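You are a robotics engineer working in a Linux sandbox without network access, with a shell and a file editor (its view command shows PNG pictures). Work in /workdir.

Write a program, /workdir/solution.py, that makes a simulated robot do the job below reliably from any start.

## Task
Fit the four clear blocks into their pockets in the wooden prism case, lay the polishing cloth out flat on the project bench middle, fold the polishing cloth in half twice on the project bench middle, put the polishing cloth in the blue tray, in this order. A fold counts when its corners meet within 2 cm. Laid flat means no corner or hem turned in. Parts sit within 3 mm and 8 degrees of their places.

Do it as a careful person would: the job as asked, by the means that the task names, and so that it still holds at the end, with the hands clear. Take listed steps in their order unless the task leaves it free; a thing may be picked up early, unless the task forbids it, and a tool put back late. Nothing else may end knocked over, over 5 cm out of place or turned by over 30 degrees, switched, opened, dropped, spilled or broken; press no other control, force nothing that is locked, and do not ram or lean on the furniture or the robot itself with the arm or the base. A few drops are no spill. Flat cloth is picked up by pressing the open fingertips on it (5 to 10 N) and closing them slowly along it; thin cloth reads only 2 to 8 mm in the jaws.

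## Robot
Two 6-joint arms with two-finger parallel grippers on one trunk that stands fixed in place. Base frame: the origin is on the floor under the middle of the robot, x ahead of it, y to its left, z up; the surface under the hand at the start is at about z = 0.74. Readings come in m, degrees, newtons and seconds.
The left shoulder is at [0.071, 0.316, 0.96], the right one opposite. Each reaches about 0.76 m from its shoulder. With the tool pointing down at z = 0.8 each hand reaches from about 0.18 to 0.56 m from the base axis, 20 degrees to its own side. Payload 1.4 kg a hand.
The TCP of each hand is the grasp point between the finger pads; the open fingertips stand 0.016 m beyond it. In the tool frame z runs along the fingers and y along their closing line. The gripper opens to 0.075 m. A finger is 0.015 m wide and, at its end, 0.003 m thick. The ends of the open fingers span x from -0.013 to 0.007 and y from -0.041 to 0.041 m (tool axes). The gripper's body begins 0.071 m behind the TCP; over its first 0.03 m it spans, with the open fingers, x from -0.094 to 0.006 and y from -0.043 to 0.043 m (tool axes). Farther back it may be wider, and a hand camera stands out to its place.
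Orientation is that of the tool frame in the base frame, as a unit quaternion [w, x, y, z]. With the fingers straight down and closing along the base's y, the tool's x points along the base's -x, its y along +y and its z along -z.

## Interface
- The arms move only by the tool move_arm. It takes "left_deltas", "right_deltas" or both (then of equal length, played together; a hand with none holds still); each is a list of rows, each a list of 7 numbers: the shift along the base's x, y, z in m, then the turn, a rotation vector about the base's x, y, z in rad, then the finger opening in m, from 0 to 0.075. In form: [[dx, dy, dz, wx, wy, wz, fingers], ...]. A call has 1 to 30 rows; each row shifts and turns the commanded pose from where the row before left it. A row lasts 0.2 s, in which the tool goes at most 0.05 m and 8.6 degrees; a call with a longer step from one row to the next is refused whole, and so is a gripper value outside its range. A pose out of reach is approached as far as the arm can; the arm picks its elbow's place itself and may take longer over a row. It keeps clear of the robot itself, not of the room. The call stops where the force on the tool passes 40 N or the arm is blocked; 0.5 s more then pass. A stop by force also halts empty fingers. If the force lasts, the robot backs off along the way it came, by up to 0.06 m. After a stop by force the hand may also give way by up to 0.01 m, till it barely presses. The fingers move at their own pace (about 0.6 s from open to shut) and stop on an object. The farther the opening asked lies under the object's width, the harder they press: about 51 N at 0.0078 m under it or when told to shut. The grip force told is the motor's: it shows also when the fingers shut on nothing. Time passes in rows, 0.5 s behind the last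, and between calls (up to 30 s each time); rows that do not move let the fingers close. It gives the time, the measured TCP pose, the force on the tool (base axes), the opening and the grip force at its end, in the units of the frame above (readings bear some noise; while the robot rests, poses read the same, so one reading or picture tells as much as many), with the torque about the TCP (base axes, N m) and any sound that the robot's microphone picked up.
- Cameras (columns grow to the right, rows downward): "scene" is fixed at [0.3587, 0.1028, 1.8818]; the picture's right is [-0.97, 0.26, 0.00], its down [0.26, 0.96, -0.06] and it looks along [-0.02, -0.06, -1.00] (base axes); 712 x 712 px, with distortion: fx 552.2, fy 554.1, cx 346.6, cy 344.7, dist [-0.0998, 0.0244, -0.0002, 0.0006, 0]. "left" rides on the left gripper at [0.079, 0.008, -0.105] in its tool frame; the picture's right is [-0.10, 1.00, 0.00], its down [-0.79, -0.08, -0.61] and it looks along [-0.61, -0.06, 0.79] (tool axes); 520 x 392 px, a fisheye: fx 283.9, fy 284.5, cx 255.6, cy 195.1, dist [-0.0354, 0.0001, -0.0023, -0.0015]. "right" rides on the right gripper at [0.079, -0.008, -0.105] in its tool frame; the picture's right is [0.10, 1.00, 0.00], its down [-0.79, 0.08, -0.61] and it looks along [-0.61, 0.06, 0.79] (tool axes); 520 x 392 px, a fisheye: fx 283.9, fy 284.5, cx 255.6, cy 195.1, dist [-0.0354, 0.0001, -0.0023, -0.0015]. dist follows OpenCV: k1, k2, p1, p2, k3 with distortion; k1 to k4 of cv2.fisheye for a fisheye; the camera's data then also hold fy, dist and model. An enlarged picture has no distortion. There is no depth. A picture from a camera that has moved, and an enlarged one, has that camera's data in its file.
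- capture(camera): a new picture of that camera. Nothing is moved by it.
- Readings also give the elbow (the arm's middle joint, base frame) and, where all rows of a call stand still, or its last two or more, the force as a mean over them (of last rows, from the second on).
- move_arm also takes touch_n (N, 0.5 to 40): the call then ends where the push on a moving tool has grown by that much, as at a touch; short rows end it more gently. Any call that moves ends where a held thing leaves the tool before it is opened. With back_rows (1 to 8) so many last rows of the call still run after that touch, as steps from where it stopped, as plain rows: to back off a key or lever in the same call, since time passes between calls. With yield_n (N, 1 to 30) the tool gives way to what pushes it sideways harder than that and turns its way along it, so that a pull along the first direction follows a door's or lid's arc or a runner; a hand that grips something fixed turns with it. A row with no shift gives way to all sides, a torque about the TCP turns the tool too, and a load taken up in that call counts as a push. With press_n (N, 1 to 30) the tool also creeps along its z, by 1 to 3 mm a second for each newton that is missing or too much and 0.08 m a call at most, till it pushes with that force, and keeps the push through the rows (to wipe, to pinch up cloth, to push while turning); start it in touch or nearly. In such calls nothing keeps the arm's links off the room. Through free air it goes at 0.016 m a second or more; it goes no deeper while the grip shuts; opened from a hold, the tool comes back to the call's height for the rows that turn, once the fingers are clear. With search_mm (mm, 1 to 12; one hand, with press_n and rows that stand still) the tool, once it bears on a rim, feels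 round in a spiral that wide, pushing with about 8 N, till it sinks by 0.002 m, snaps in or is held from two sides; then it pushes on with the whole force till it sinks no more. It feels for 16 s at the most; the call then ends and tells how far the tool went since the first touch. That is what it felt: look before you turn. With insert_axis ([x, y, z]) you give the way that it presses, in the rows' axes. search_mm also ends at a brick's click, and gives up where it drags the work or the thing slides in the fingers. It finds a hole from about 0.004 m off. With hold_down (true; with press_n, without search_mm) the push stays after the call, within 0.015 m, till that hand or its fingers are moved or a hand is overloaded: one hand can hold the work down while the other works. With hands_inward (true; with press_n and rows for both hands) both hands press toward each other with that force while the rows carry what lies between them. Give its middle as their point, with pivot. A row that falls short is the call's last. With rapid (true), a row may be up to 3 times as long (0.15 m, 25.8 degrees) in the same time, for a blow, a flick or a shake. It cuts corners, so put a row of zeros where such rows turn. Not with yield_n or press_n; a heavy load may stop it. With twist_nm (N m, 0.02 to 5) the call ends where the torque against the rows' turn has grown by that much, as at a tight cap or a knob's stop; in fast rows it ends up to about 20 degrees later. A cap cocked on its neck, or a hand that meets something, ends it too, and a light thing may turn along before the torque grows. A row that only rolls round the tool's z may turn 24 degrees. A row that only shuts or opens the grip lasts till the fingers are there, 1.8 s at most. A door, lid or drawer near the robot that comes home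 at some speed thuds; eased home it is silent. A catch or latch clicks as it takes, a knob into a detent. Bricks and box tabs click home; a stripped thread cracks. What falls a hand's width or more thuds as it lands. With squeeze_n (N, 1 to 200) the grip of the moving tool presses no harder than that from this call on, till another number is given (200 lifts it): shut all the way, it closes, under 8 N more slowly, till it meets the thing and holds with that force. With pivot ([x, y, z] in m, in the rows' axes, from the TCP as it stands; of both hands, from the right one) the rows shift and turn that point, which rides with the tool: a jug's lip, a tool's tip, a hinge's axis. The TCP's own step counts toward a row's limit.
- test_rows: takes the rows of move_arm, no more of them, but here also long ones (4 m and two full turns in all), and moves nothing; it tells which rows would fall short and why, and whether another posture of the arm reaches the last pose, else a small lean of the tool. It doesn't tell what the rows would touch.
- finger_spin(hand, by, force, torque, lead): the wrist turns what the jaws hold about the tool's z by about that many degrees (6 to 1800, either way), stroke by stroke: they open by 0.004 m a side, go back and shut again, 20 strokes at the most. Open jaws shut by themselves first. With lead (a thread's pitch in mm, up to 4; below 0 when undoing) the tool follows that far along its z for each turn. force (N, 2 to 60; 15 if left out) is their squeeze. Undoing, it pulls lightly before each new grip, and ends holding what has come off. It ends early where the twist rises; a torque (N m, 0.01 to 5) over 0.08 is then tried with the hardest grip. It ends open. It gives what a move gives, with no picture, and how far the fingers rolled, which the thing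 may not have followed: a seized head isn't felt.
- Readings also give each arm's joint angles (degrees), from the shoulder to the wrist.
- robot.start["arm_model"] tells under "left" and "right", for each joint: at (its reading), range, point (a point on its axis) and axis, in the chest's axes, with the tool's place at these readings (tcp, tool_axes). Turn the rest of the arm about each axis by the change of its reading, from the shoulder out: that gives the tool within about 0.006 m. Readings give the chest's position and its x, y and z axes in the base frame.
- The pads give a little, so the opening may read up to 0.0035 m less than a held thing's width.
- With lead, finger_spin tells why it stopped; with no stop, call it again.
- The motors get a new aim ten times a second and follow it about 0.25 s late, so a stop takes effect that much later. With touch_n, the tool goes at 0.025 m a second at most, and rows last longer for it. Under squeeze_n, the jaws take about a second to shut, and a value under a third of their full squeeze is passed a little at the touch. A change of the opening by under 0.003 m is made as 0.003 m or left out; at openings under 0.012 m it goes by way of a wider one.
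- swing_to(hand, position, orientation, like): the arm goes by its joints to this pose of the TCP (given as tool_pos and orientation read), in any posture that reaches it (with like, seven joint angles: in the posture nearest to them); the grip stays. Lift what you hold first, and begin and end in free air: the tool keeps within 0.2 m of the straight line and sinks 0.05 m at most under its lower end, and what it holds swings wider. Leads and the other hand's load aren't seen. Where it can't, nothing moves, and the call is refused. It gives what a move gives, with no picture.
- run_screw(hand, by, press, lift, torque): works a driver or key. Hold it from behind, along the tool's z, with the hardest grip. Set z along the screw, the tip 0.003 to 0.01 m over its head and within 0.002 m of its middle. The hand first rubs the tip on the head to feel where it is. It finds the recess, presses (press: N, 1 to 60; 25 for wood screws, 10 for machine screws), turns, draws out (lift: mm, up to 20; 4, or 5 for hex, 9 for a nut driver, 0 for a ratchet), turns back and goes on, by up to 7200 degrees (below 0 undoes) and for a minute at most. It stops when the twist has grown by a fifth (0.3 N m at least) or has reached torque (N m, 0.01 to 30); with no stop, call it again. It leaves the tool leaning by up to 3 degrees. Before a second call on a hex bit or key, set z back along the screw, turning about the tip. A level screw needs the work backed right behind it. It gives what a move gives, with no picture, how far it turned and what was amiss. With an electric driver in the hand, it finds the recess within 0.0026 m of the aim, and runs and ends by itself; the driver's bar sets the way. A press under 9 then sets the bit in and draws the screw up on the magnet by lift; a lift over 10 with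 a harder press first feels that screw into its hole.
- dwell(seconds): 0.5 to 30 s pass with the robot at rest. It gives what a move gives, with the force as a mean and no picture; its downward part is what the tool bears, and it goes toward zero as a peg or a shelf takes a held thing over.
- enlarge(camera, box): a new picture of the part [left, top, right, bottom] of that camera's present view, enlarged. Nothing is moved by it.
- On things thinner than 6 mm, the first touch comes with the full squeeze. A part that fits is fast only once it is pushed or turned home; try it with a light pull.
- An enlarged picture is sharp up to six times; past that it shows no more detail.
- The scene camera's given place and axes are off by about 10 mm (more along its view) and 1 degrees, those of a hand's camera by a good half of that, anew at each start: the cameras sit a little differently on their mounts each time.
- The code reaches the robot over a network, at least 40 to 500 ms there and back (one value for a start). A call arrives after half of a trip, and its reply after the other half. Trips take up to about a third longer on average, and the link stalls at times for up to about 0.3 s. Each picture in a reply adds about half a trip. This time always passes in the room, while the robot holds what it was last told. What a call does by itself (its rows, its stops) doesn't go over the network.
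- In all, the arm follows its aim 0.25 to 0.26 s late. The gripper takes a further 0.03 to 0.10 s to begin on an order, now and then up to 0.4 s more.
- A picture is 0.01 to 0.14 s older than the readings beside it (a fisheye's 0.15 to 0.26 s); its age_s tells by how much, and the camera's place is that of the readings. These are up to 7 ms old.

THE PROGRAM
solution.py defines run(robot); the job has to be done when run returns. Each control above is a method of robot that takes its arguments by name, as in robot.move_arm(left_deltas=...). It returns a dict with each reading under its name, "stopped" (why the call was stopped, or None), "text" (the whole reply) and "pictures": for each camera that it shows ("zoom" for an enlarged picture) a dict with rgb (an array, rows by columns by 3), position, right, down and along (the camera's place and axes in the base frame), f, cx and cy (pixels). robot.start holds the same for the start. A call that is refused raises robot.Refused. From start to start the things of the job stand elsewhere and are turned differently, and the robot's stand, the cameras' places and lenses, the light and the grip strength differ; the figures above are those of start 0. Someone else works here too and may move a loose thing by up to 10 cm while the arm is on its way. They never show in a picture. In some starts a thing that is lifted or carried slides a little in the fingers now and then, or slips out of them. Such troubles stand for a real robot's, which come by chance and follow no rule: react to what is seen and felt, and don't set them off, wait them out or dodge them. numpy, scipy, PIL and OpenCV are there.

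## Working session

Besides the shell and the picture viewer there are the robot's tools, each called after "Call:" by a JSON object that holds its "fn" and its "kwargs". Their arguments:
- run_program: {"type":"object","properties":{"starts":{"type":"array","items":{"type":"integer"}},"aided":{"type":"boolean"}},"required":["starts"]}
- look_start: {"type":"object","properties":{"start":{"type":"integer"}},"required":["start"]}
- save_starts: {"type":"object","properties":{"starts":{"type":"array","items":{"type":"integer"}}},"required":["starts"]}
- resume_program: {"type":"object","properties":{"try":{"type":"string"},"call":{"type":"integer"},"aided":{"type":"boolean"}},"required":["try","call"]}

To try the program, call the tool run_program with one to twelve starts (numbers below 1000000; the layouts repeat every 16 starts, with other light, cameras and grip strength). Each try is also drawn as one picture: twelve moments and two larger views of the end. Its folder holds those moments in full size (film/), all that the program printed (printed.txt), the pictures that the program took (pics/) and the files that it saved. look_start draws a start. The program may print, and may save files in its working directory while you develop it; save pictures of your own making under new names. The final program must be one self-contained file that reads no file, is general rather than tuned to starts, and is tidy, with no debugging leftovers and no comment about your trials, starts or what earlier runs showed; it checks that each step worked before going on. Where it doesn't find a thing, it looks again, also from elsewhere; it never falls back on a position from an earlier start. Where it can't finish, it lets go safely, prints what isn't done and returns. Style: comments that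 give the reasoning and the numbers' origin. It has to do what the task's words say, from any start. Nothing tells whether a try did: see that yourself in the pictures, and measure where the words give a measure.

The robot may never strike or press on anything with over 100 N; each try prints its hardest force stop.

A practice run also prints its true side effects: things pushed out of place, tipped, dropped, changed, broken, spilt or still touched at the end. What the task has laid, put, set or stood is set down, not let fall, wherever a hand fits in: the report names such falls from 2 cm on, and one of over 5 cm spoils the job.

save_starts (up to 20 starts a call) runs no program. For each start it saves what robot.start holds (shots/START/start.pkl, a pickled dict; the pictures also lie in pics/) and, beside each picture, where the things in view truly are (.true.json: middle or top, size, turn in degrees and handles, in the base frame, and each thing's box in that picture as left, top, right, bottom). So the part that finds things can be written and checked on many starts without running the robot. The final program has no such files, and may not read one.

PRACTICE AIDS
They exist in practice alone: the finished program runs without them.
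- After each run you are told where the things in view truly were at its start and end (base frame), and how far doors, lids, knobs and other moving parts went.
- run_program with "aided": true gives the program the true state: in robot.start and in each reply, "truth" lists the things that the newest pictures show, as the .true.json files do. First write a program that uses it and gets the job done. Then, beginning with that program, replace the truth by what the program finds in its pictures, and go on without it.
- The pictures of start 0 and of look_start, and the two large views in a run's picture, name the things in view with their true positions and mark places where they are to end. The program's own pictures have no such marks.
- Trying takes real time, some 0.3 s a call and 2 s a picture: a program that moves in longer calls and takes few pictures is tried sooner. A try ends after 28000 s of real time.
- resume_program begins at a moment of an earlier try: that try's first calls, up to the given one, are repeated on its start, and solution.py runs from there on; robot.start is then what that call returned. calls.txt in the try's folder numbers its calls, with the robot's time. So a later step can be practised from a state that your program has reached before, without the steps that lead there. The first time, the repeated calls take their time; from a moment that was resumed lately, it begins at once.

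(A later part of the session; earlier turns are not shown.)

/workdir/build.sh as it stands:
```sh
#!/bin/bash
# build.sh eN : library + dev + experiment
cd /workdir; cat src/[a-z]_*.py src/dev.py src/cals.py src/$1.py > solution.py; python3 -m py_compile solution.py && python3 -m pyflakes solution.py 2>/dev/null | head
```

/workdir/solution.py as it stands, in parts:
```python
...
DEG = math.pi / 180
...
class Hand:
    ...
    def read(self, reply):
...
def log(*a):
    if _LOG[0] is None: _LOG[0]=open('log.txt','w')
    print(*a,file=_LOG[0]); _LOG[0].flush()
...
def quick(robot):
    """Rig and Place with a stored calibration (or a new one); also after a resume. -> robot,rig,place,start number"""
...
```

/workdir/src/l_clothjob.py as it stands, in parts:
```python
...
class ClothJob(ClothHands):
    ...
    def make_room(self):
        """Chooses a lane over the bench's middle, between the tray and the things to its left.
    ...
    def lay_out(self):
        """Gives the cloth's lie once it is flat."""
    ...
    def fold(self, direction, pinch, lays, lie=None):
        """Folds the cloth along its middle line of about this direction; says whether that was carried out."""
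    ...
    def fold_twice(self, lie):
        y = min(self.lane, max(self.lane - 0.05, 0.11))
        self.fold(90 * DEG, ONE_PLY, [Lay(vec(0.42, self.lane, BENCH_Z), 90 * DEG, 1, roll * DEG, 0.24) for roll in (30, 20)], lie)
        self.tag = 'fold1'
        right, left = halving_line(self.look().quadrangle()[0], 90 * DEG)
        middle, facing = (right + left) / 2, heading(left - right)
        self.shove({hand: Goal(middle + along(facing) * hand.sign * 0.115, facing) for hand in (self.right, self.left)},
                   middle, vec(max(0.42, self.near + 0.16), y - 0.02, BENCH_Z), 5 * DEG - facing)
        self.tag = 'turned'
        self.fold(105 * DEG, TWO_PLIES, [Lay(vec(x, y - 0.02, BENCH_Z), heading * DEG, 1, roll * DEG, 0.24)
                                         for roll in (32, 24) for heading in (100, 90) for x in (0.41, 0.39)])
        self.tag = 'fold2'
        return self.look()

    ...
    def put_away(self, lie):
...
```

View /workdir/v/a.png

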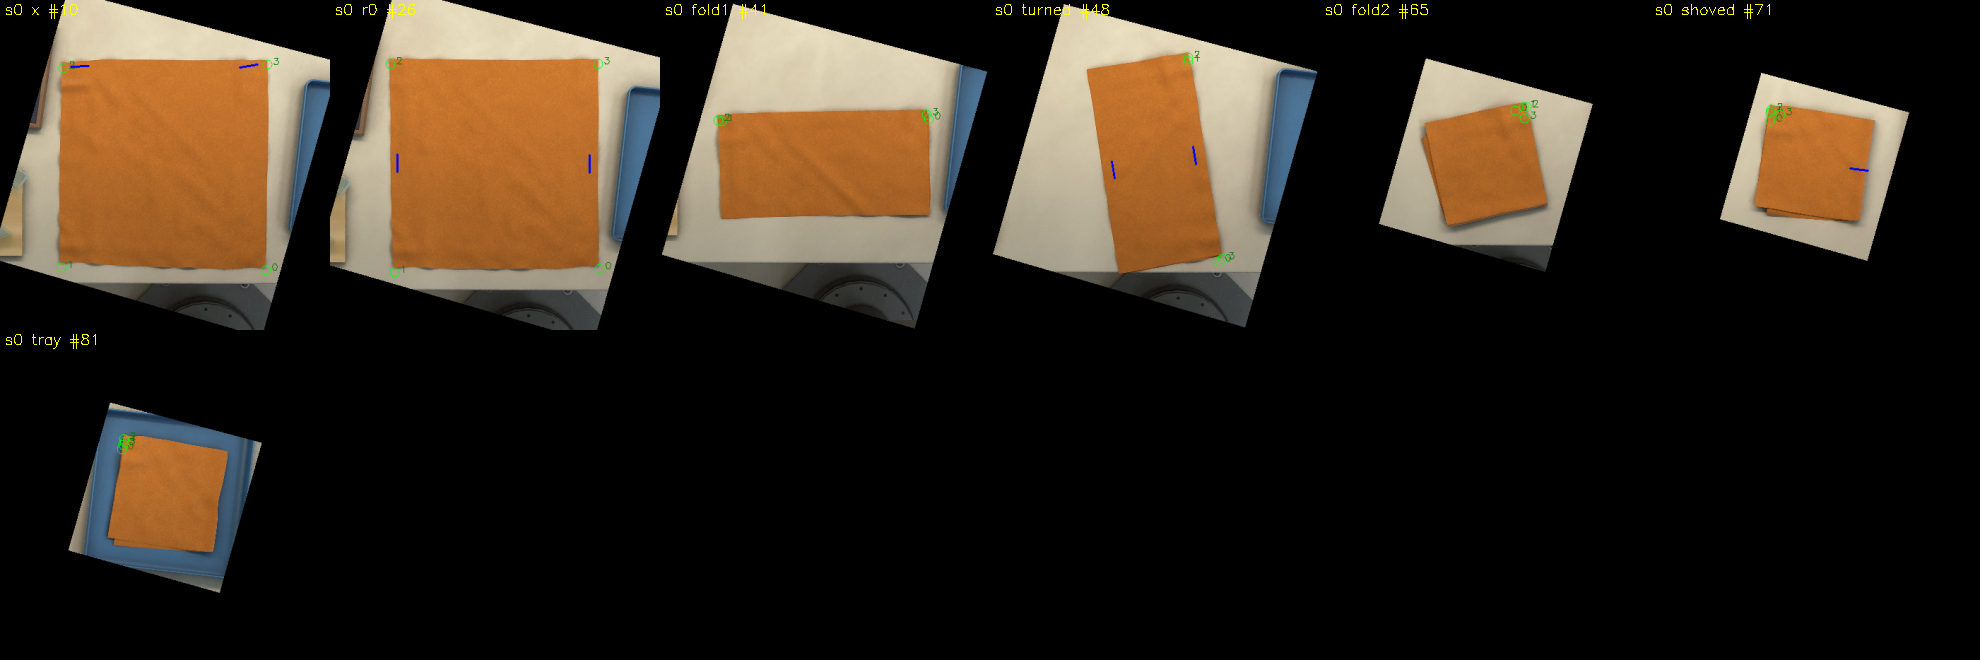

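```bash
cd /workdir
python3 - <<'EOF'
p='src/l_clothjob.py'; s=open(p).read()
a=s.index("        if VARIANT == 'A':"); b=s.index("        self.fold(105 * DEG")
body=s[a:b].split("        else:\n")[1]
s=s[:a]+''.join(l[4:]+'\n' for l in body.rstrip('\n').split('\n'))+s[b:]
open(p,'w').write(s)
EOF
cat > src/e32.py <<'EOF'
def run(robot):
    robot,rig,place,s=quick(robot); job=ClothJob(place)
    try:
        job.make_room()
        job.put_away(job.fold_twice(job.lay_out()))
    except Exception:
        import traceback; log(traceback.format_exc())
    log('end',robot.n,_tm.time()-robot.t0)
EOF
sed -i 's/for attempt in range(14):/for attempt in range(10):/' src/l_clothjob.py; ./build.sh e32; python3 -c "import solution"; grep -n -A16 "def fold_twice" solution.py
```

```text
2338:    def fold_twice(self, lie):
2339-        y = min(self.lane, max(self.lane - 0.05, 0.11))
2340-        self.fold(90 * DEG, ONE_PLY, [Lay(vec(0.42, self.lane, BENCH_Z), 90 * DEG, 1, roll * DEG, 0.24) for roll in (30, 20)], lie)
2341-        self.tag = 'fold1'
2342-        right, left = halving_line(self.look().quadrangle()[0], 90 * DEG)
2343-        middle, facing = (right + left) / 2, heading(left - right)
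2344-        self.shove({hand: Goal(middle + along(facing) * hand.sign * 0.115, facing) for hand in (self.right, self.left)},
2345-                   middle, vec(max(0.42, self.near + 0.16), y - 0.02, BENCH_Z), 5 * DEG - facing)
2346-        self.tag = 'turned'
2347-        self.fold(105 * DEG, TWO_PLIES, [Lay(vec(x, y - 0.02, BENCH_Z), heading * DEG, 1, roll * DEG, 0.24)
2348-                                         for roll in (32, 24) for heading in (100, 90) for x in (0.41, 0.39)])
2349-        self.tag = 'fold2'
2350-        return self.look()
2351-
2352-    # Putting away
2353-
2354-    def put_away(self, lie):
```

Call:
{"fn": "run_program", "kwargs": {"starts": [0,1,2,3,5,7,9,10,12,4,6,13], "aided": true}}

```text
start 0: the program ran to its end; ended at 541 s after 177 calls; force stops 0; side effects: none; picture: runs/043_start0/film.png
truly, at the start (base frame, m): wooden prism case middle [0.608, 0.378, 0.75], turned 172.0 degrees; triangular prism middle [0.346, 0.395, 0.765], turned -70.0 degrees; half-round block middle [0.266, 0.523, 0.754], turned -86.0 degrees; oblong block middle [0.436, 0.367, 0.765], turned -126.0 degrees; round block middle [0.458, 0.475, 0.759], turned -96.0 degrees; polishing cloth middle [0.446, 0.063, 0.764], its own corners [[0.435, 0.18, 0.741], [0.477, 0.101, 0.741], [0.435, -0.082, 0.741], [0.411, 0.116, 0.776]], 17% lying open; cloth tray top [0.451, -0.242, 0.744], turned -96.0 degrees; prism board middle [0.369, 0.438, 0.746], turned -90.0 degrees; blue tray middle [0.451, -0.242, 0.752], turned -96.0 degrees
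truly, at the end (base frame, m): wooden prism case middle [0.608, 0.378, 0.75], turned 172.0 degrees; triangular prism middle [0.346, 0.395, 0.765], turned -70.0 degrees; half-round block middle [0.266, 0.523, 0.754], turned -86.0 degrees; oblong block middle [0.436, 0.367, 0.765], turned -126.0 degrees; round block middle [0.458, 0.475, 0.759], turned -96.0 degrees; polishing cloth middle [0.489, 0.082, 0.742], its own corners [[0.296, 0.236, 0.755], [0.643, 0.273, 0.743], [0.682, -0.073, 0.747], [0.385, -0.076, 0.751]], 93% lying open; project bench middle top [0.49, 0.108, 0.74], turned -90.0 degrees; cloth tray top [0.451, -0.242, 0.744], turned -96.0 degrees; blue tray middle [0.451, -0.242, 0.752], turned -96.0 degrees; prism board middle [0.369, 0.438, 0.746], turned -90.0 degrees; blue t-shirt middle [0.789, 0.586, 0.775], its own corners (two of the hem, then the upper outer ends) [[0.708, 0.59, 0.742], [0.784, 0.608, 0.741], [0.805, 0.487, 0.741], [0.728, 0.659, 0.743]], the middle of its top edge [0.881, 0.533, 0.742], 17% lying open; rag tub middle [0.847, -0.358, 0.775], turned -91.0 degrees

start 1: the program ran to its end; ended at 630 s after 195 calls; force stops 0; side effects: cloth tray was pushed out of place; picture: runs/043_start1/film.png
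truly, at the start (base frame, m): wooden prism case middle [0.455, 0.56, 0.75], turned -88.0 degrees; triangular prism middle [0.246, 0.497, 0.765], turned -73.0 degrees; half-round block middle [0.185, 0.591, 0.759], turned 32.0 degrees; oblong block middle [0.307, 0.492, 0.765], turned -101.0 degrees; round block middle [0.308, 0.582, 0.765], turned -93.0 degrees; polishing cloth middle [0.346, 0.164, 0.765], its own corners [[0.335, 0.28, 0.741], [0.378, 0.201, 0.741], [0.335, 0.019, 0.741], [0.312, 0.217, 0.777]], 17% lying open; project bench middle top [0.39, 0.208, 0.74], turned -90.0 degrees; cloth tray top [0.323, -0.115, 0.744], turned -101.0 degrees; blue tray middle [0.323, -0.115, 0.752], turned -101.0 degrees; prism board middle [0.271, 0.538, 0.746], turned -93.0 degrees
truly, at the end (base frame, m): wooden prism case middle [0.455, 0.56, 0.75], turned -88.0 degrees; triangular prism middle [0.246, 0.497, 0.765], turned -73.0 degrees; half-round block middle [0.185, 0.591, 0.759], turned 32.0 degrees; oblong block middle [0.307, 0.492, 0.765], turned -101.0 degrees; round block middle [0.308, 0.582, 0.765], turned -93.0 degrees; polishing cloth middle [0.485, 0.191, 0.742], its own corners [[0.348, -0.014, 0.745], [0.298, 0.316, 0.759], [0.628, 0.397, 0.741], [0.666, 0.056, 0.751]], 94% lying open; project bench middle top [0.39, 0.208, 0.74], turned -90.0 degrees; cloth tray top [0.322, -0.175, 0.744], turned -101.0 degrees; rag tub middle [0.668, -0.253, 0.775], turned -96.0 degrees; blue t-shirt middle [0.689, 0.686, 0.775], its own corners (two of the hem, then the upper outer ends) [[0.608, 0.69, 0.742], [0.684, 0.708, 0.741], [0.705, 0.587, 0.741], [0.628, 0.759, 0.743]], the middle of its top edge [0.781, 0.633, 0.742], 17% lying open; blue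 tray middle [0.322, -0.175, 0.752], turned -101.0 degrees; prism board middle [0.271, 0.538, 0.746], turned -93.0 degrees

start 2: the program ran to its end; ended at 573 s after 163 calls; force stops 0; side effects: none; picture: runs/043_start2/film.png
truly, at the start (base frame, m): wooden prism case middle [0.528, 0.671, 0.75], turned -106.0 degrees; triangular prism middle [0.285, 0.493, 0.765], turned -63.0 degrees; half-round block middle [0.293, 0.572, 0.765], turned 27.0 degrees; oblong block middle [0.346, 0.498, 0.765], turned -91.0 degrees; round block middle [0.369, 0.593, 0.765], turned 111.0 degrees; polishing cloth middle [0.396, 0.213, 0.764], its own corners [[0.385, 0.33, 0.741], [0.427, 0.251, 0.741], [0.385, 0.068, 0.741], [0.361, 0.266, 0.776]], 17% lying open; project bench middle top [0.44, 0.258, 0.74], turned -90.0 degrees; cloth tray top [0.411, -0.144, 0.744], turned -91.0 degrees; prism board middle [0.303, 0.538, 0.746], turned -83.0 degrees; blue tray middle [0.411, -0.144, 0.752], turned -91.0 degrees
truly, at the end (base frame, m): wooden prism case middle [0.528, 0.671, 0.75], turned -106.0 degrees; triangular prism middle [0.284, 0.495, 0.765], turned -64.0 degrees; half-round block middle [0.293, 0.574, 0.765], turned 26.0 degrees; oblong block middle [0.345, 0.499, 0.765], turned -92.0 degrees; round block middle [0.369, 0.594, 0.765], turned 110.0 degrees; polishing cloth middle [0.463, 0.239, 0.744], its own corners [[0.619, 0.091, 0.741], [0.352, 0.06, 0.742], [0.28, 0.404, 0.75], [0.603, 0.355, 0.741]], 79% lying open; project bench middle top [0.44, 0.258, 0.74], turned -90.0 degrees; cloth tray top [0.411, -0.145, 0.744], turned -91.0 degrees; blue tray middle [0.411, -0.145, 0.752], turned -91.0 degrees; rag tub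 middle [0.798, -0.197, 0.775], turned -95.0 degrees; prism board middle [0.302, 0.54, 0.746], turned -84.0 degrees; blue t-shirt middle [0.739, 0.736, 0.775], its own corners (two of the hem, then the upper outer ends) [[0.658, 0.74, 0.742], [0.734, 0.758, 0.741], [0.755, 0.637, 0.741], [0.678, 0.809, 0.743]], the middle of its top edge [0.831, 0.683, 0.742], 17% lying open

start 3: the program ran to its end; ended at 484 s after 164 calls; force stops 0; side effects: cloth tray was pushed out of place; picture: runs/043_start3/film.png
truly, at the start (base frame, m): wooden prism case middle [0.478, 0.462, 0.75], turned -102.0 degrees; triangular prism middle [0.244, 0.5, 0.765], turned -72.0 degrees; half-round block middle [0.33, 0.569, 0.765], turned -129.0 degrees; oblong block middle [0.162, 0.577, 0.754], turned -91.0 degrees; round block middle [0.332, 0.5, 0.765], turned -171.0 degrees; polishing cloth middle [0.346, 0.163, 0.764], its own corners [[0.335, 0.28, 0.741], [0.377, 0.201, 0.741], [0.335, 0.018, 0.741], [0.311, 0.216, 0.776]], 17% lying open; project bench middle top [0.39, 0.208, 0.74], turned -90.0 degrees; cloth tray top [0.33, -0.138, 0.744], turned -86.0 degrees; blue tray middle [0.33, -0.138, 0.752], turned -86.0 degrees; prism board middle [0.268, 0.542, 0.746], turned -92.0 degrees
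truly, at the end (base frame, m): wooden prism case middle [0.478, 0.462, 0.75], turned -102.0 degrees; triangular prism middle [0.244, 0.5, 0.765], turned -72.0 degrees; half-round block middle [0.33, 0.569, 0.765], turned -129.0 degrees; oblong block middle [0.162, 0.577, 0.754], turned -91.0 degrees; round block middle [0.332, 0.5, 0.765], turned -171.0 degrees; polishing cloth middle [0.476, 0.153, 0.743], its own corners [[0.284, 0.3, 0.746], [0.624, 0.347, 0.743], [0.666, 0.001, 0.741], [0.369, -0.022, 0.746]], 89% lying open; project bench middle top [0.39, 0.208, 0.74], turned -90.0 degrees; cloth tray top [0.33, -0.196, 0.744], turned -86.0 degrees; blue tray middle [0.33, -0.196, 0.752], turned -86.0 degrees; rag tub middle [0.755, -0.304, 0.775], turned -93.0 degrees; blue t-shirt middle [0.689, 0.686, 0.775], its own corners (two of the hem, then the upper outer ends) [[0.608, 0.69, 0.742], [0.684, 0.708, 0.741], [0.705, 0.587, 0.741], [0.628, 0.759, 0.743]], the middle of its top edge [0.781, 0.633, 0.742], 17% lying open; prism board middle [0.268, 0.542, 0.746], turned -92.0 degrees

start 5: the program ran to its end; ended at 352 s after 120 calls; force stops 0; side effects: none; picture: runs/043_start5/film.png
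truly, at the start (base frame, m): wooden prism case middle [0.569, 0.393, 0.75], turned -80.0 degrees; triangular prism middle [0.347, 0.398, 0.765], turned -70.0 degrees; half-round block middle [0.286, 0.491, 0.761], turned 172.0 degrees; oblong block middle [0.436, 0.389, 0.765], turned -114.0 degrees; round block middle [0.377, 0.498, 0.765], turned 6.0 degrees; polishing cloth middle [0.446, 0.064, 0.765], its own corners [[0.435, 0.18, 0.741], [0.478, 0.1, 0.741], [0.422, -0.05, 0.749], [0.41, 0.113, 0.775]], 16% lying open; project bench middle top [0.49, 0.108, 0.74], turned -90.0 degrees; cloth tray top [0.425, -0.159, 0.744], turned -96.0 degrees; prism board middle [0.37, 0.44, 0.746], turned -90.0 degrees; blue tray middle [0.425, -0.159, 0.752], turned -96.0 degrees
truly, at the end (base frame, m): wooden prism case middle [0.569, 0.393, 0.75], turned -80.0 degrees; triangular prism middle [0.347, 0.398, 0.765], turned -70.0 degrees; half-round block middle [0.286, 0.491, 0.761], turned 172.0 degrees; oblong block middle [0.436, 0.389, 0.765], turned -114.0 degrees; round block middle [0.377, 0.498, 0.765], turned 6.0 degrees; polishing cloth middle [0.43, -0.136, 0.747], its own corners [[0.519, -0.069, 0.748], [0.525, -0.071, 0.745], [0.508, -0.039, 0.745], [0.503, -0.039, 0.745]], 27% lying open; project bench middle top [0.49, 0.108, 0.74], turned -90.0 degrees; cloth tray top [0.427, -0.158, 0.744], turned -96.0 degrees; prism board middle [0.37, 0.44, 0.746], turned -90.0 degrees

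start 7: the program ran to its end; ended at 495 s after 181 calls; force stops 0; side effects: cloth tray was pushed out of place; picture: runs/043_start7/film.png
truly, at the start (base frame, m): wooden prism case middle [0.571, 0.495, 0.75], turned 68.0 degrees; triangular prism middle [0.361, 0.336, 0.762], turned 66.0 degrees; half-round block middle [0.35, 0.434, 0.765], turned -88.0 degrees; oblong block middle [0.438, 0.352, 0.765], turned 93.0 degrees; round block middle [0.424, 0.466, 0.765], turned 161.0 degrees; polishing cloth middle [0.445, 0.066, 0.766], its own corners [[0.434, 0.179, 0.744], [0.477, 0.101, 0.741], [0.42, -0.048, 0.766], [0.412, 0.118, 0.773]], 15% lying open; project bench middle top [0.49, 0.108, 0.74], turned -90.0 degrees; cloth tray top [0.425, -0.175, 0.744], turned -83.0 degrees; prism board middle [0.369, 0.438, 0.746], turned -90.0 degrees; blue tray middle [0.425, -0.175, 0.752], turned -83.0 degrees
truly, at the end (base frame, m): wooden prism case middle [0.571, 0.495, 0.75], turned 68.0 degrees; triangular prism middle [0.363, 0.337, 0.762], turned 63.0 degrees; half-round block middle [0.35, 0.434, 0.765], turned -88.0 degrees; oblong block middle [0.438, 0.352, 0.765], turned 93.0 degrees; round block middle [0.424, 0.466, 0.765], turned 161.0 degrees; polishing cloth middle [0.493, 0.157, 0.743], its own corners [[0.344, 0.226, 0.741], [0.637, 0.325, 0.741], [0.668, 0.025, 0.741], [0.322, -0.001, 0.743]], 80% lying open; project bench middle top [0.49, 0.108, 0.74], turned -90.0 degrees; cloth tray top [0.427, -0.231, 0.744], turned -84.0 degrees; blue tray middle [0.427, -0.231, 0.752], turned -84.0 degrees; rag tub middle [0.791, -0.3, 0.775], turned -65.0 degrees; prism board middle [0.369, 0.438, 0.746], turned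 -90.0 degrees

start 9: the program ran to its end; ended at 604 s after 186 calls; force stops 0; side effects: cloth tub was pushed out of place; picture: runs/043_start9/film.png
truly, at the start (base frame, m): wooden prism case middle [0.45, 0.683, 0.75], turned -87.0 degrees; triangular prism middle [0.246, 0.545, 0.765], turned -70.0 degrees; half-round block middle [0.211, 0.679, 0.765], turned -20.0 degrees; oblong block middle [0.307, 0.543, 0.765], turned -98.0 degrees; round block middle [0.287, 0.654, 0.765], turned 90.0 degrees; polishing cloth middle [0.346, 0.213, 0.764], its own corners [[0.335, 0.33, 0.741], [0.377, 0.251, 0.741], [0.335, 0.068, 0.741], [0.311, 0.266, 0.776]], 17% lying open; project bench middle top [0.39, 0.258, 0.74], turned -90.0 degrees; cloth tray top [0.309, -0.127, 0.744], turned -91.0 degrees; prism board middle [0.269, 0.588, 0.746], turned -90.0 degrees; blue tray middle [0.309, -0.127, 0.752], turned -91.0 degrees
truly, at the end (base frame, m): wooden prism case middle [0.45, 0.683, 0.75], turned -87.0 degrees; triangular prism middle [0.246, 0.545, 0.765], turned -70.0 degrees; half-round block middle [0.211, 0.679, 0.765], turned -20.0 degrees; oblong block middle [0.307, 0.543, 0.765], turned -98.0 degrees; round block middle [0.287, 0.654, 0.765], turned 90.0 degrees; polishing cloth middle [0.484, 0.204, 0.742], its own corners [[0.289, 0.356, 0.747], [0.636, 0.399, 0.743], [0.677, 0.054, 0.741], [0.36, 0.017, 0.741]], 94% lying open; project bench middle top [0.39, 0.258, 0.74], turned -90.0 degrees; cloth tray top [0.301, -0.134, 0.744], turned -90.0 degrees; rag tub middle [0.773, -0.2, 0.775], turned -50.0 degrees; blue tray middle [0.301, -0.134, 0.752], turned -90.0 degrees; blue t-shirt middle [0.689, 0.736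, 0.775], its own corners (two of the hem, then the upper outer ends) [[0.608, 0.74, 0.742], [0.684, 0.758, 0.741], [0.705, 0.637, 0.741], [0.628, 0.809, 0.743]], the middle of its top edge [0.781, 0.683, 0.742], 17% lying open; prism board middle [0.269, 0.588, 0.746], turned -90.0 degrees

start 10: the program ran to its end; ended at 528 s after 172 calls; force stops 0; side effects: cloth tray was pushed out of place; picture: runs/043_start10/film.png
truly, at the start (base frame, m): wooden prism case middle [0.568, 0.445, 0.75], turned -100.0 degrees; triangular prism middle [0.346, 0.395, 0.765], turned -70.0 degrees; half-round block middle [0.263, 0.474, 0.754], turned -98.0 degrees; oblong block middle [0.439, 0.54, 0.762], turned -99.0 degrees; round block middle [0.36, 0.483, 0.765], turned 114.0 degrees; polishing cloth middle [0.446, 0.065, 0.765], its own corners [[0.435, 0.18, 0.741], [0.478, 0.101, 0.741], [0.422, -0.059, 0.752], [0.41, 0.115, 0.773]], 16% lying open; project bench middle top [0.49, 0.108, 0.74], turned -90.0 degrees; cloth tray top [0.417, -0.199, 0.744], turned -93.0 degrees; prism board middle [0.369, 0.438, 0.746], turned -90.0 degrees; blue tray middle [0.417, -0.199, 0.752], turned -93.0 degrees
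truly, at the end (base frame, m): wooden prism case middle [0.568, 0.445, 0.75], turned -100.0 degrees; triangular prism middle [0.346, 0.395, 0.765], turned -70.0 degrees; half-round block middle [0.263, 0.474, 0.754], turned -98.0 degrees; oblong block middle [0.439, 0.54, 0.762], turned -99.0 degrees; round block middle [0.36, 0.483, 0.765], turned 114.0 degrees; polishing cloth middle [0.502, 0.096, 0.742], its own corners [[0.298, 0.239, 0.746], [0.646, 0.289, 0.746], [0.691, -0.041, 0.741], [0.408, -0.055, 0.741]], 91% lying open; project bench middle top [0.49, 0.108, 0.74], turned -90.0 degrees; cloth tray top [0.418, -0.254, 0.744], turned -93.0 degrees; prism board middle [0.369, 0.438, 0.746], turned -90.0 degrees

start 12: the program ran to its end; ended at 522 s after 172 calls; force stops 0; side effects: cloth tray was pushed out of place; picture: runs/043_start12/film.png
truly, at the start (base frame, m): wooden prism case middle [0.515, 0.494, 0.75], turned 67.0 degrees; triangular prism middle [0.356, 0.711, 0.753], turned 7.0 degrees; half-round block middle [0.271, 0.621, 0.765], turned 178.0 degrees; oblong block middle [0.231, 0.68, 0.761], turned 2.0 degrees; round block middle [0.354, 0.633, 0.765], turned -90.0 degrees; polishing cloth middle [0.395, 0.214, 0.766], its own corners [[0.385, 0.33, 0.741], [0.428, 0.251, 0.741], [0.391, 0.075, 0.745], [0.36, 0.265, 0.772]], 16% lying open; project bench middle top [0.44, 0.258, 0.74], turned -90.0 degrees; cloth tray top [0.371, -0.008, 0.744], turned -89.0 degrees; blue tray middle [0.371, -0.008, 0.752], turned -89.0 degrees; prism board middle [0.319, 0.588, 0.746], turned -90.0 degrees
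truly, at the end (base frame, m): wooden prism case middle [0.515, 0.494, 0.75], turned 67.0 degrees; triangular prism middle [0.356, 0.711, 0.753], turned 7.0 degrees; half-round block middle [0.271, 0.621, 0.765], turned 178.0 degrees; oblong block middle [0.231, 0.68, 0.761], turned 2.0 degrees; round block middle [0.354, 0.633, 0.765], turned -90.0 degrees; polishing cloth middle [0.471, 0.163, 0.742], its own corners [[0.378, 0.016, 0.741], [0.263, 0.293, 0.743], [0.607, 0.374, 0.741], [0.612, 0.063, 0.741]], 91% lying open; project bench middle top [0.44, 0.258, 0.74], turned -90.0 degrees; cloth tray top [0.372, -0.145, 0.744], turned -89.0 degrees; rag tub middle [0.757, -0.192, 0.775], turned -110.0 degrees; blue tray middle [0.372, -0.145, 0.752], turned -89.0 degrees; prism board middle [0.319, 0.588, 0.746], turned -90.0 degrees; blue t-shirt middle [0.739, 0.736, 0.775], its own corners (two of the hem, then the upper outer ends) [[0.658, 0.74, 0.742], [0.734, 0.758, 0.741], [0.755, 0.637, 0.741], [0.678, 0.809, 0.743]], the middle of its top edge [0.831, 0.683, 0.742], 17% lying open

start 4: the program ran to its end; ended at 620 s after 229 calls; force stops 1, the hardest at 40 N; side effects: cloth tray was pushed out of place; picture: runs/043_start4/film.png
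truly, at the start (base frame, m): wooden prism case middle [0.574, 0.419, 0.75], turned -19.0 degrees; triangular prism middle [0.32, 0.508, 0.765], turned -160.0 degrees; half-round block middle [0.412, 0.485, 0.765], turned 93.0 degrees; oblong block middle [0.408, 0.405, 0.765], turned -91.0 degrees; round block middle [0.407, 0.585, 0.76], turned 27.0 degrees; polishing cloth middle [0.446, 0.113, 0.764], its own corners [[0.435, 0.23, 0.741], [0.477, 0.151, 0.741], [0.435, -0.032, 0.741], [0.411, 0.166, 0.776]], 17% lying open; cloth tray top [0.437, -0.179, 0.744], turned -104.0 degrees; prism board middle [0.353, 0.484, 0.746], turned -92.0 degrees; blue tray middle [0.437, -0.179, 0.752], turned -104.0 degrees
truly, at the end (base frame, m): wooden prism case middle [0.574, 0.419, 0.75], turned -19.0 degrees; triangular prism middle [0.32, 0.508, 0.765], turned -160.0 degrees; half-round block middle [0.412, 0.485, 0.765], turned 93.0 degrees; oblong block middle [0.408, 0.405, 0.765], turned -91.0 degrees; round block middle [0.407, 0.585, 0.76], turned 27.0 degrees; polishing cloth middle [0.495, 0.103, 0.742], its own corners [[0.298, 0.251, 0.743], [0.64, 0.298, 0.743], [0.634, -0.018, 0.741], [0.391, -0.054, 0.759]], 91% lying open; project bench middle top [0.49, 0.158, 0.74], turned -90.0 degrees; blue tray middle [0.435, -0.237, 0.752], turned -103.0 degrees; rag tub middle [0.761, -0.32, 0.775], turned -95.0 degrees; prism board middle [0.353, 0.484, 0.746], turned -92.0 degrees; blue t-shirt middle [0.789, 0.636, 0.775], its own corners (two of the hem, then the upper outer ends) [[0.708, 0.64, 0.742], [0.784, 0.658, 0.741], [0.805, 0.537, 0.741], [0.728, 0.709, 0.743]], the middle of its top edge [0.881, 0.583, 0.742], 17% lying open

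start 6: the program ran to its end; ended at 601 s after 211 calls; force stops 0; side effects: cloth tray was pushed out of place; cloth tub was pushed out of place; picture: runs/043_start6/film.png
truly, at the start (base frame, m): wooden prism case middle [0.467, 0.598, 0.75], turned -123.0 degrees; triangular prism middle [0.224, 0.535, 0.765], turned -74.0 degrees; half-round block middle [0.212, 0.602, 0.765], turned -23.0 degrees; oblong block middle [0.284, 0.528, 0.765], turned -102.0 degrees; round block middle [0.288, 0.618, 0.765], turned -94.0 degrees; polishing cloth middle [0.346, 0.213, 0.764], its own corners [[0.335, 0.33, 0.741], [0.377, 0.251, 0.741], [0.335, 0.068, 0.741], [0.311, 0.266, 0.776]], 17% lying open; cloth tray top [0.317, -0.072, 0.744], turned -96.0 degrees; prism board middle [0.25, 0.575, 0.746], turned -94.0 degrees; blue tray middle [0.317, -0.072, 0.752], turned -96.0 degrees
truly, at the end (base frame, m): wooden prism case middle [0.467, 0.598, 0.75], turned -123.0 degrees; triangular prism middle [0.224, 0.535, 0.765], turned -74.0 degrees; half-round block middle [0.212, 0.602, 0.765], turned -23.0 degrees; oblong block middle [0.284, 0.528, 0.765], turned -102.0 degrees; round block middle [0.288, 0.618, 0.765], turned -94.0 degrees; polishing cloth middle [0.485, 0.179, 0.743], its own corners [[0.287, 0.329, 0.746], [0.633, 0.37, 0.743], [0.665, 0.083, 0.744], [0.355, -0.008, 0.742]], 88% lying open; project bench middle top [0.39, 0.258, 0.74], turned -90.0 degrees; cloth tray top [0.305, -0.142, 0.744], turned -94.0 degrees; rag tub middle [0.753, -0.251, 0.775], turned -67.0 degrees; blue tray middle [0.305, -0.142, 0.752], turned -94.0 degrees; blue t-shirt middle [0.689, 0.736, 0.775], its own corners (two of the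 hem, then the upper outer ends) [[0.608, 0.74, 0.742], [0.684, 0.758, 0.741], [0.705, 0.637, 0.741], [0.628, 0.809, 0.743]], the middle of its top edge [0.781, 0.683, 0.742], 17% lying open; prism board middle [0.25, 0.575, 0.746], turned -94.0 degrees

start 13: the program ran to its end; ended at 604 s after 225 calls; force stops 0; side effects: cloth tray was pushed out of place; picture: runs/043_start13/film.png
truly, at the start (base frame, m): wooden prism case middle [0.499, 0.6, 0.75], turned 177.0 degrees; triangular prism middle [0.264, 0.546, 0.765], turned -115.0 degrees; half-round block middle [0.314, 0.644, 0.758], turned 6.0 degrees; oblong block middle [0.372, 0.458, 0.765], turned 179.0 degrees; round block middle [0.236, 0.639, 0.759], turned -176.0 degrees; polishing cloth middle [0.396, 0.166, 0.765], its own corners [[0.385, 0.28, 0.741], [0.427, 0.201, 0.741], [0.373, 0.042, 0.754], [0.36, 0.216, 0.774]], 16% lying open; project bench middle top [0.44, 0.208, 0.74], turned -90.0 degrees; cloth tray top [0.382, -0.097, 0.744], turned -100.0 degrees; blue tray middle [0.382, -0.097, 0.752], turned -100.0 degrees; prism board middle [0.319, 0.538, 0.746], turned -90.0 degrees
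truly, at the end (base frame, m): wooden prism case middle [0.499, 0.6, 0.75], turned 177.0 degrees; triangular prism middle [0.264, 0.546, 0.765], turned -115.0 degrees; half-round block middle [0.314, 0.644, 0.758], turned 6.0 degrees; oblong block middle [0.372, 0.458, 0.765], turned 179.0 degrees; round block middle [0.236, 0.639, 0.759], turned -176.0 degrees; polishing cloth middle [0.503, 0.197, 0.744], its own corners [[0.289, 0.312, 0.751], [0.624, 0.404, 0.741], [0.635, 0.063, 0.741], [0.436, 0.053, 0.746]], 79% lying open; project bench middle top [0.44, 0.208, 0.74], turned -90.0 degrees; cloth tray top [0.38, -0.159, 0.744], turned -100.0 degrees; blue tray middle [0.38, -0.159, 0.752], turned -100.0 degrees; prism board middle [0.319, 0.538, 0.746], turned -90.0 degrees; blue t-shirt middle [0.739, 0.686, 0.775], its own corners (two of the hem, then the upper outer ends) [[0.658, 0.69, 0.742], [0.734, 0.708, 0.741], [0.755, 0.587, 0.741], [0.678, 0.759, 0.743]], the middle of its top edge [0.831, 0.633, 0.742], 17% lying open; rag tub middle [0.694, -0.287, 0.775], turned -84.0 degrees
```

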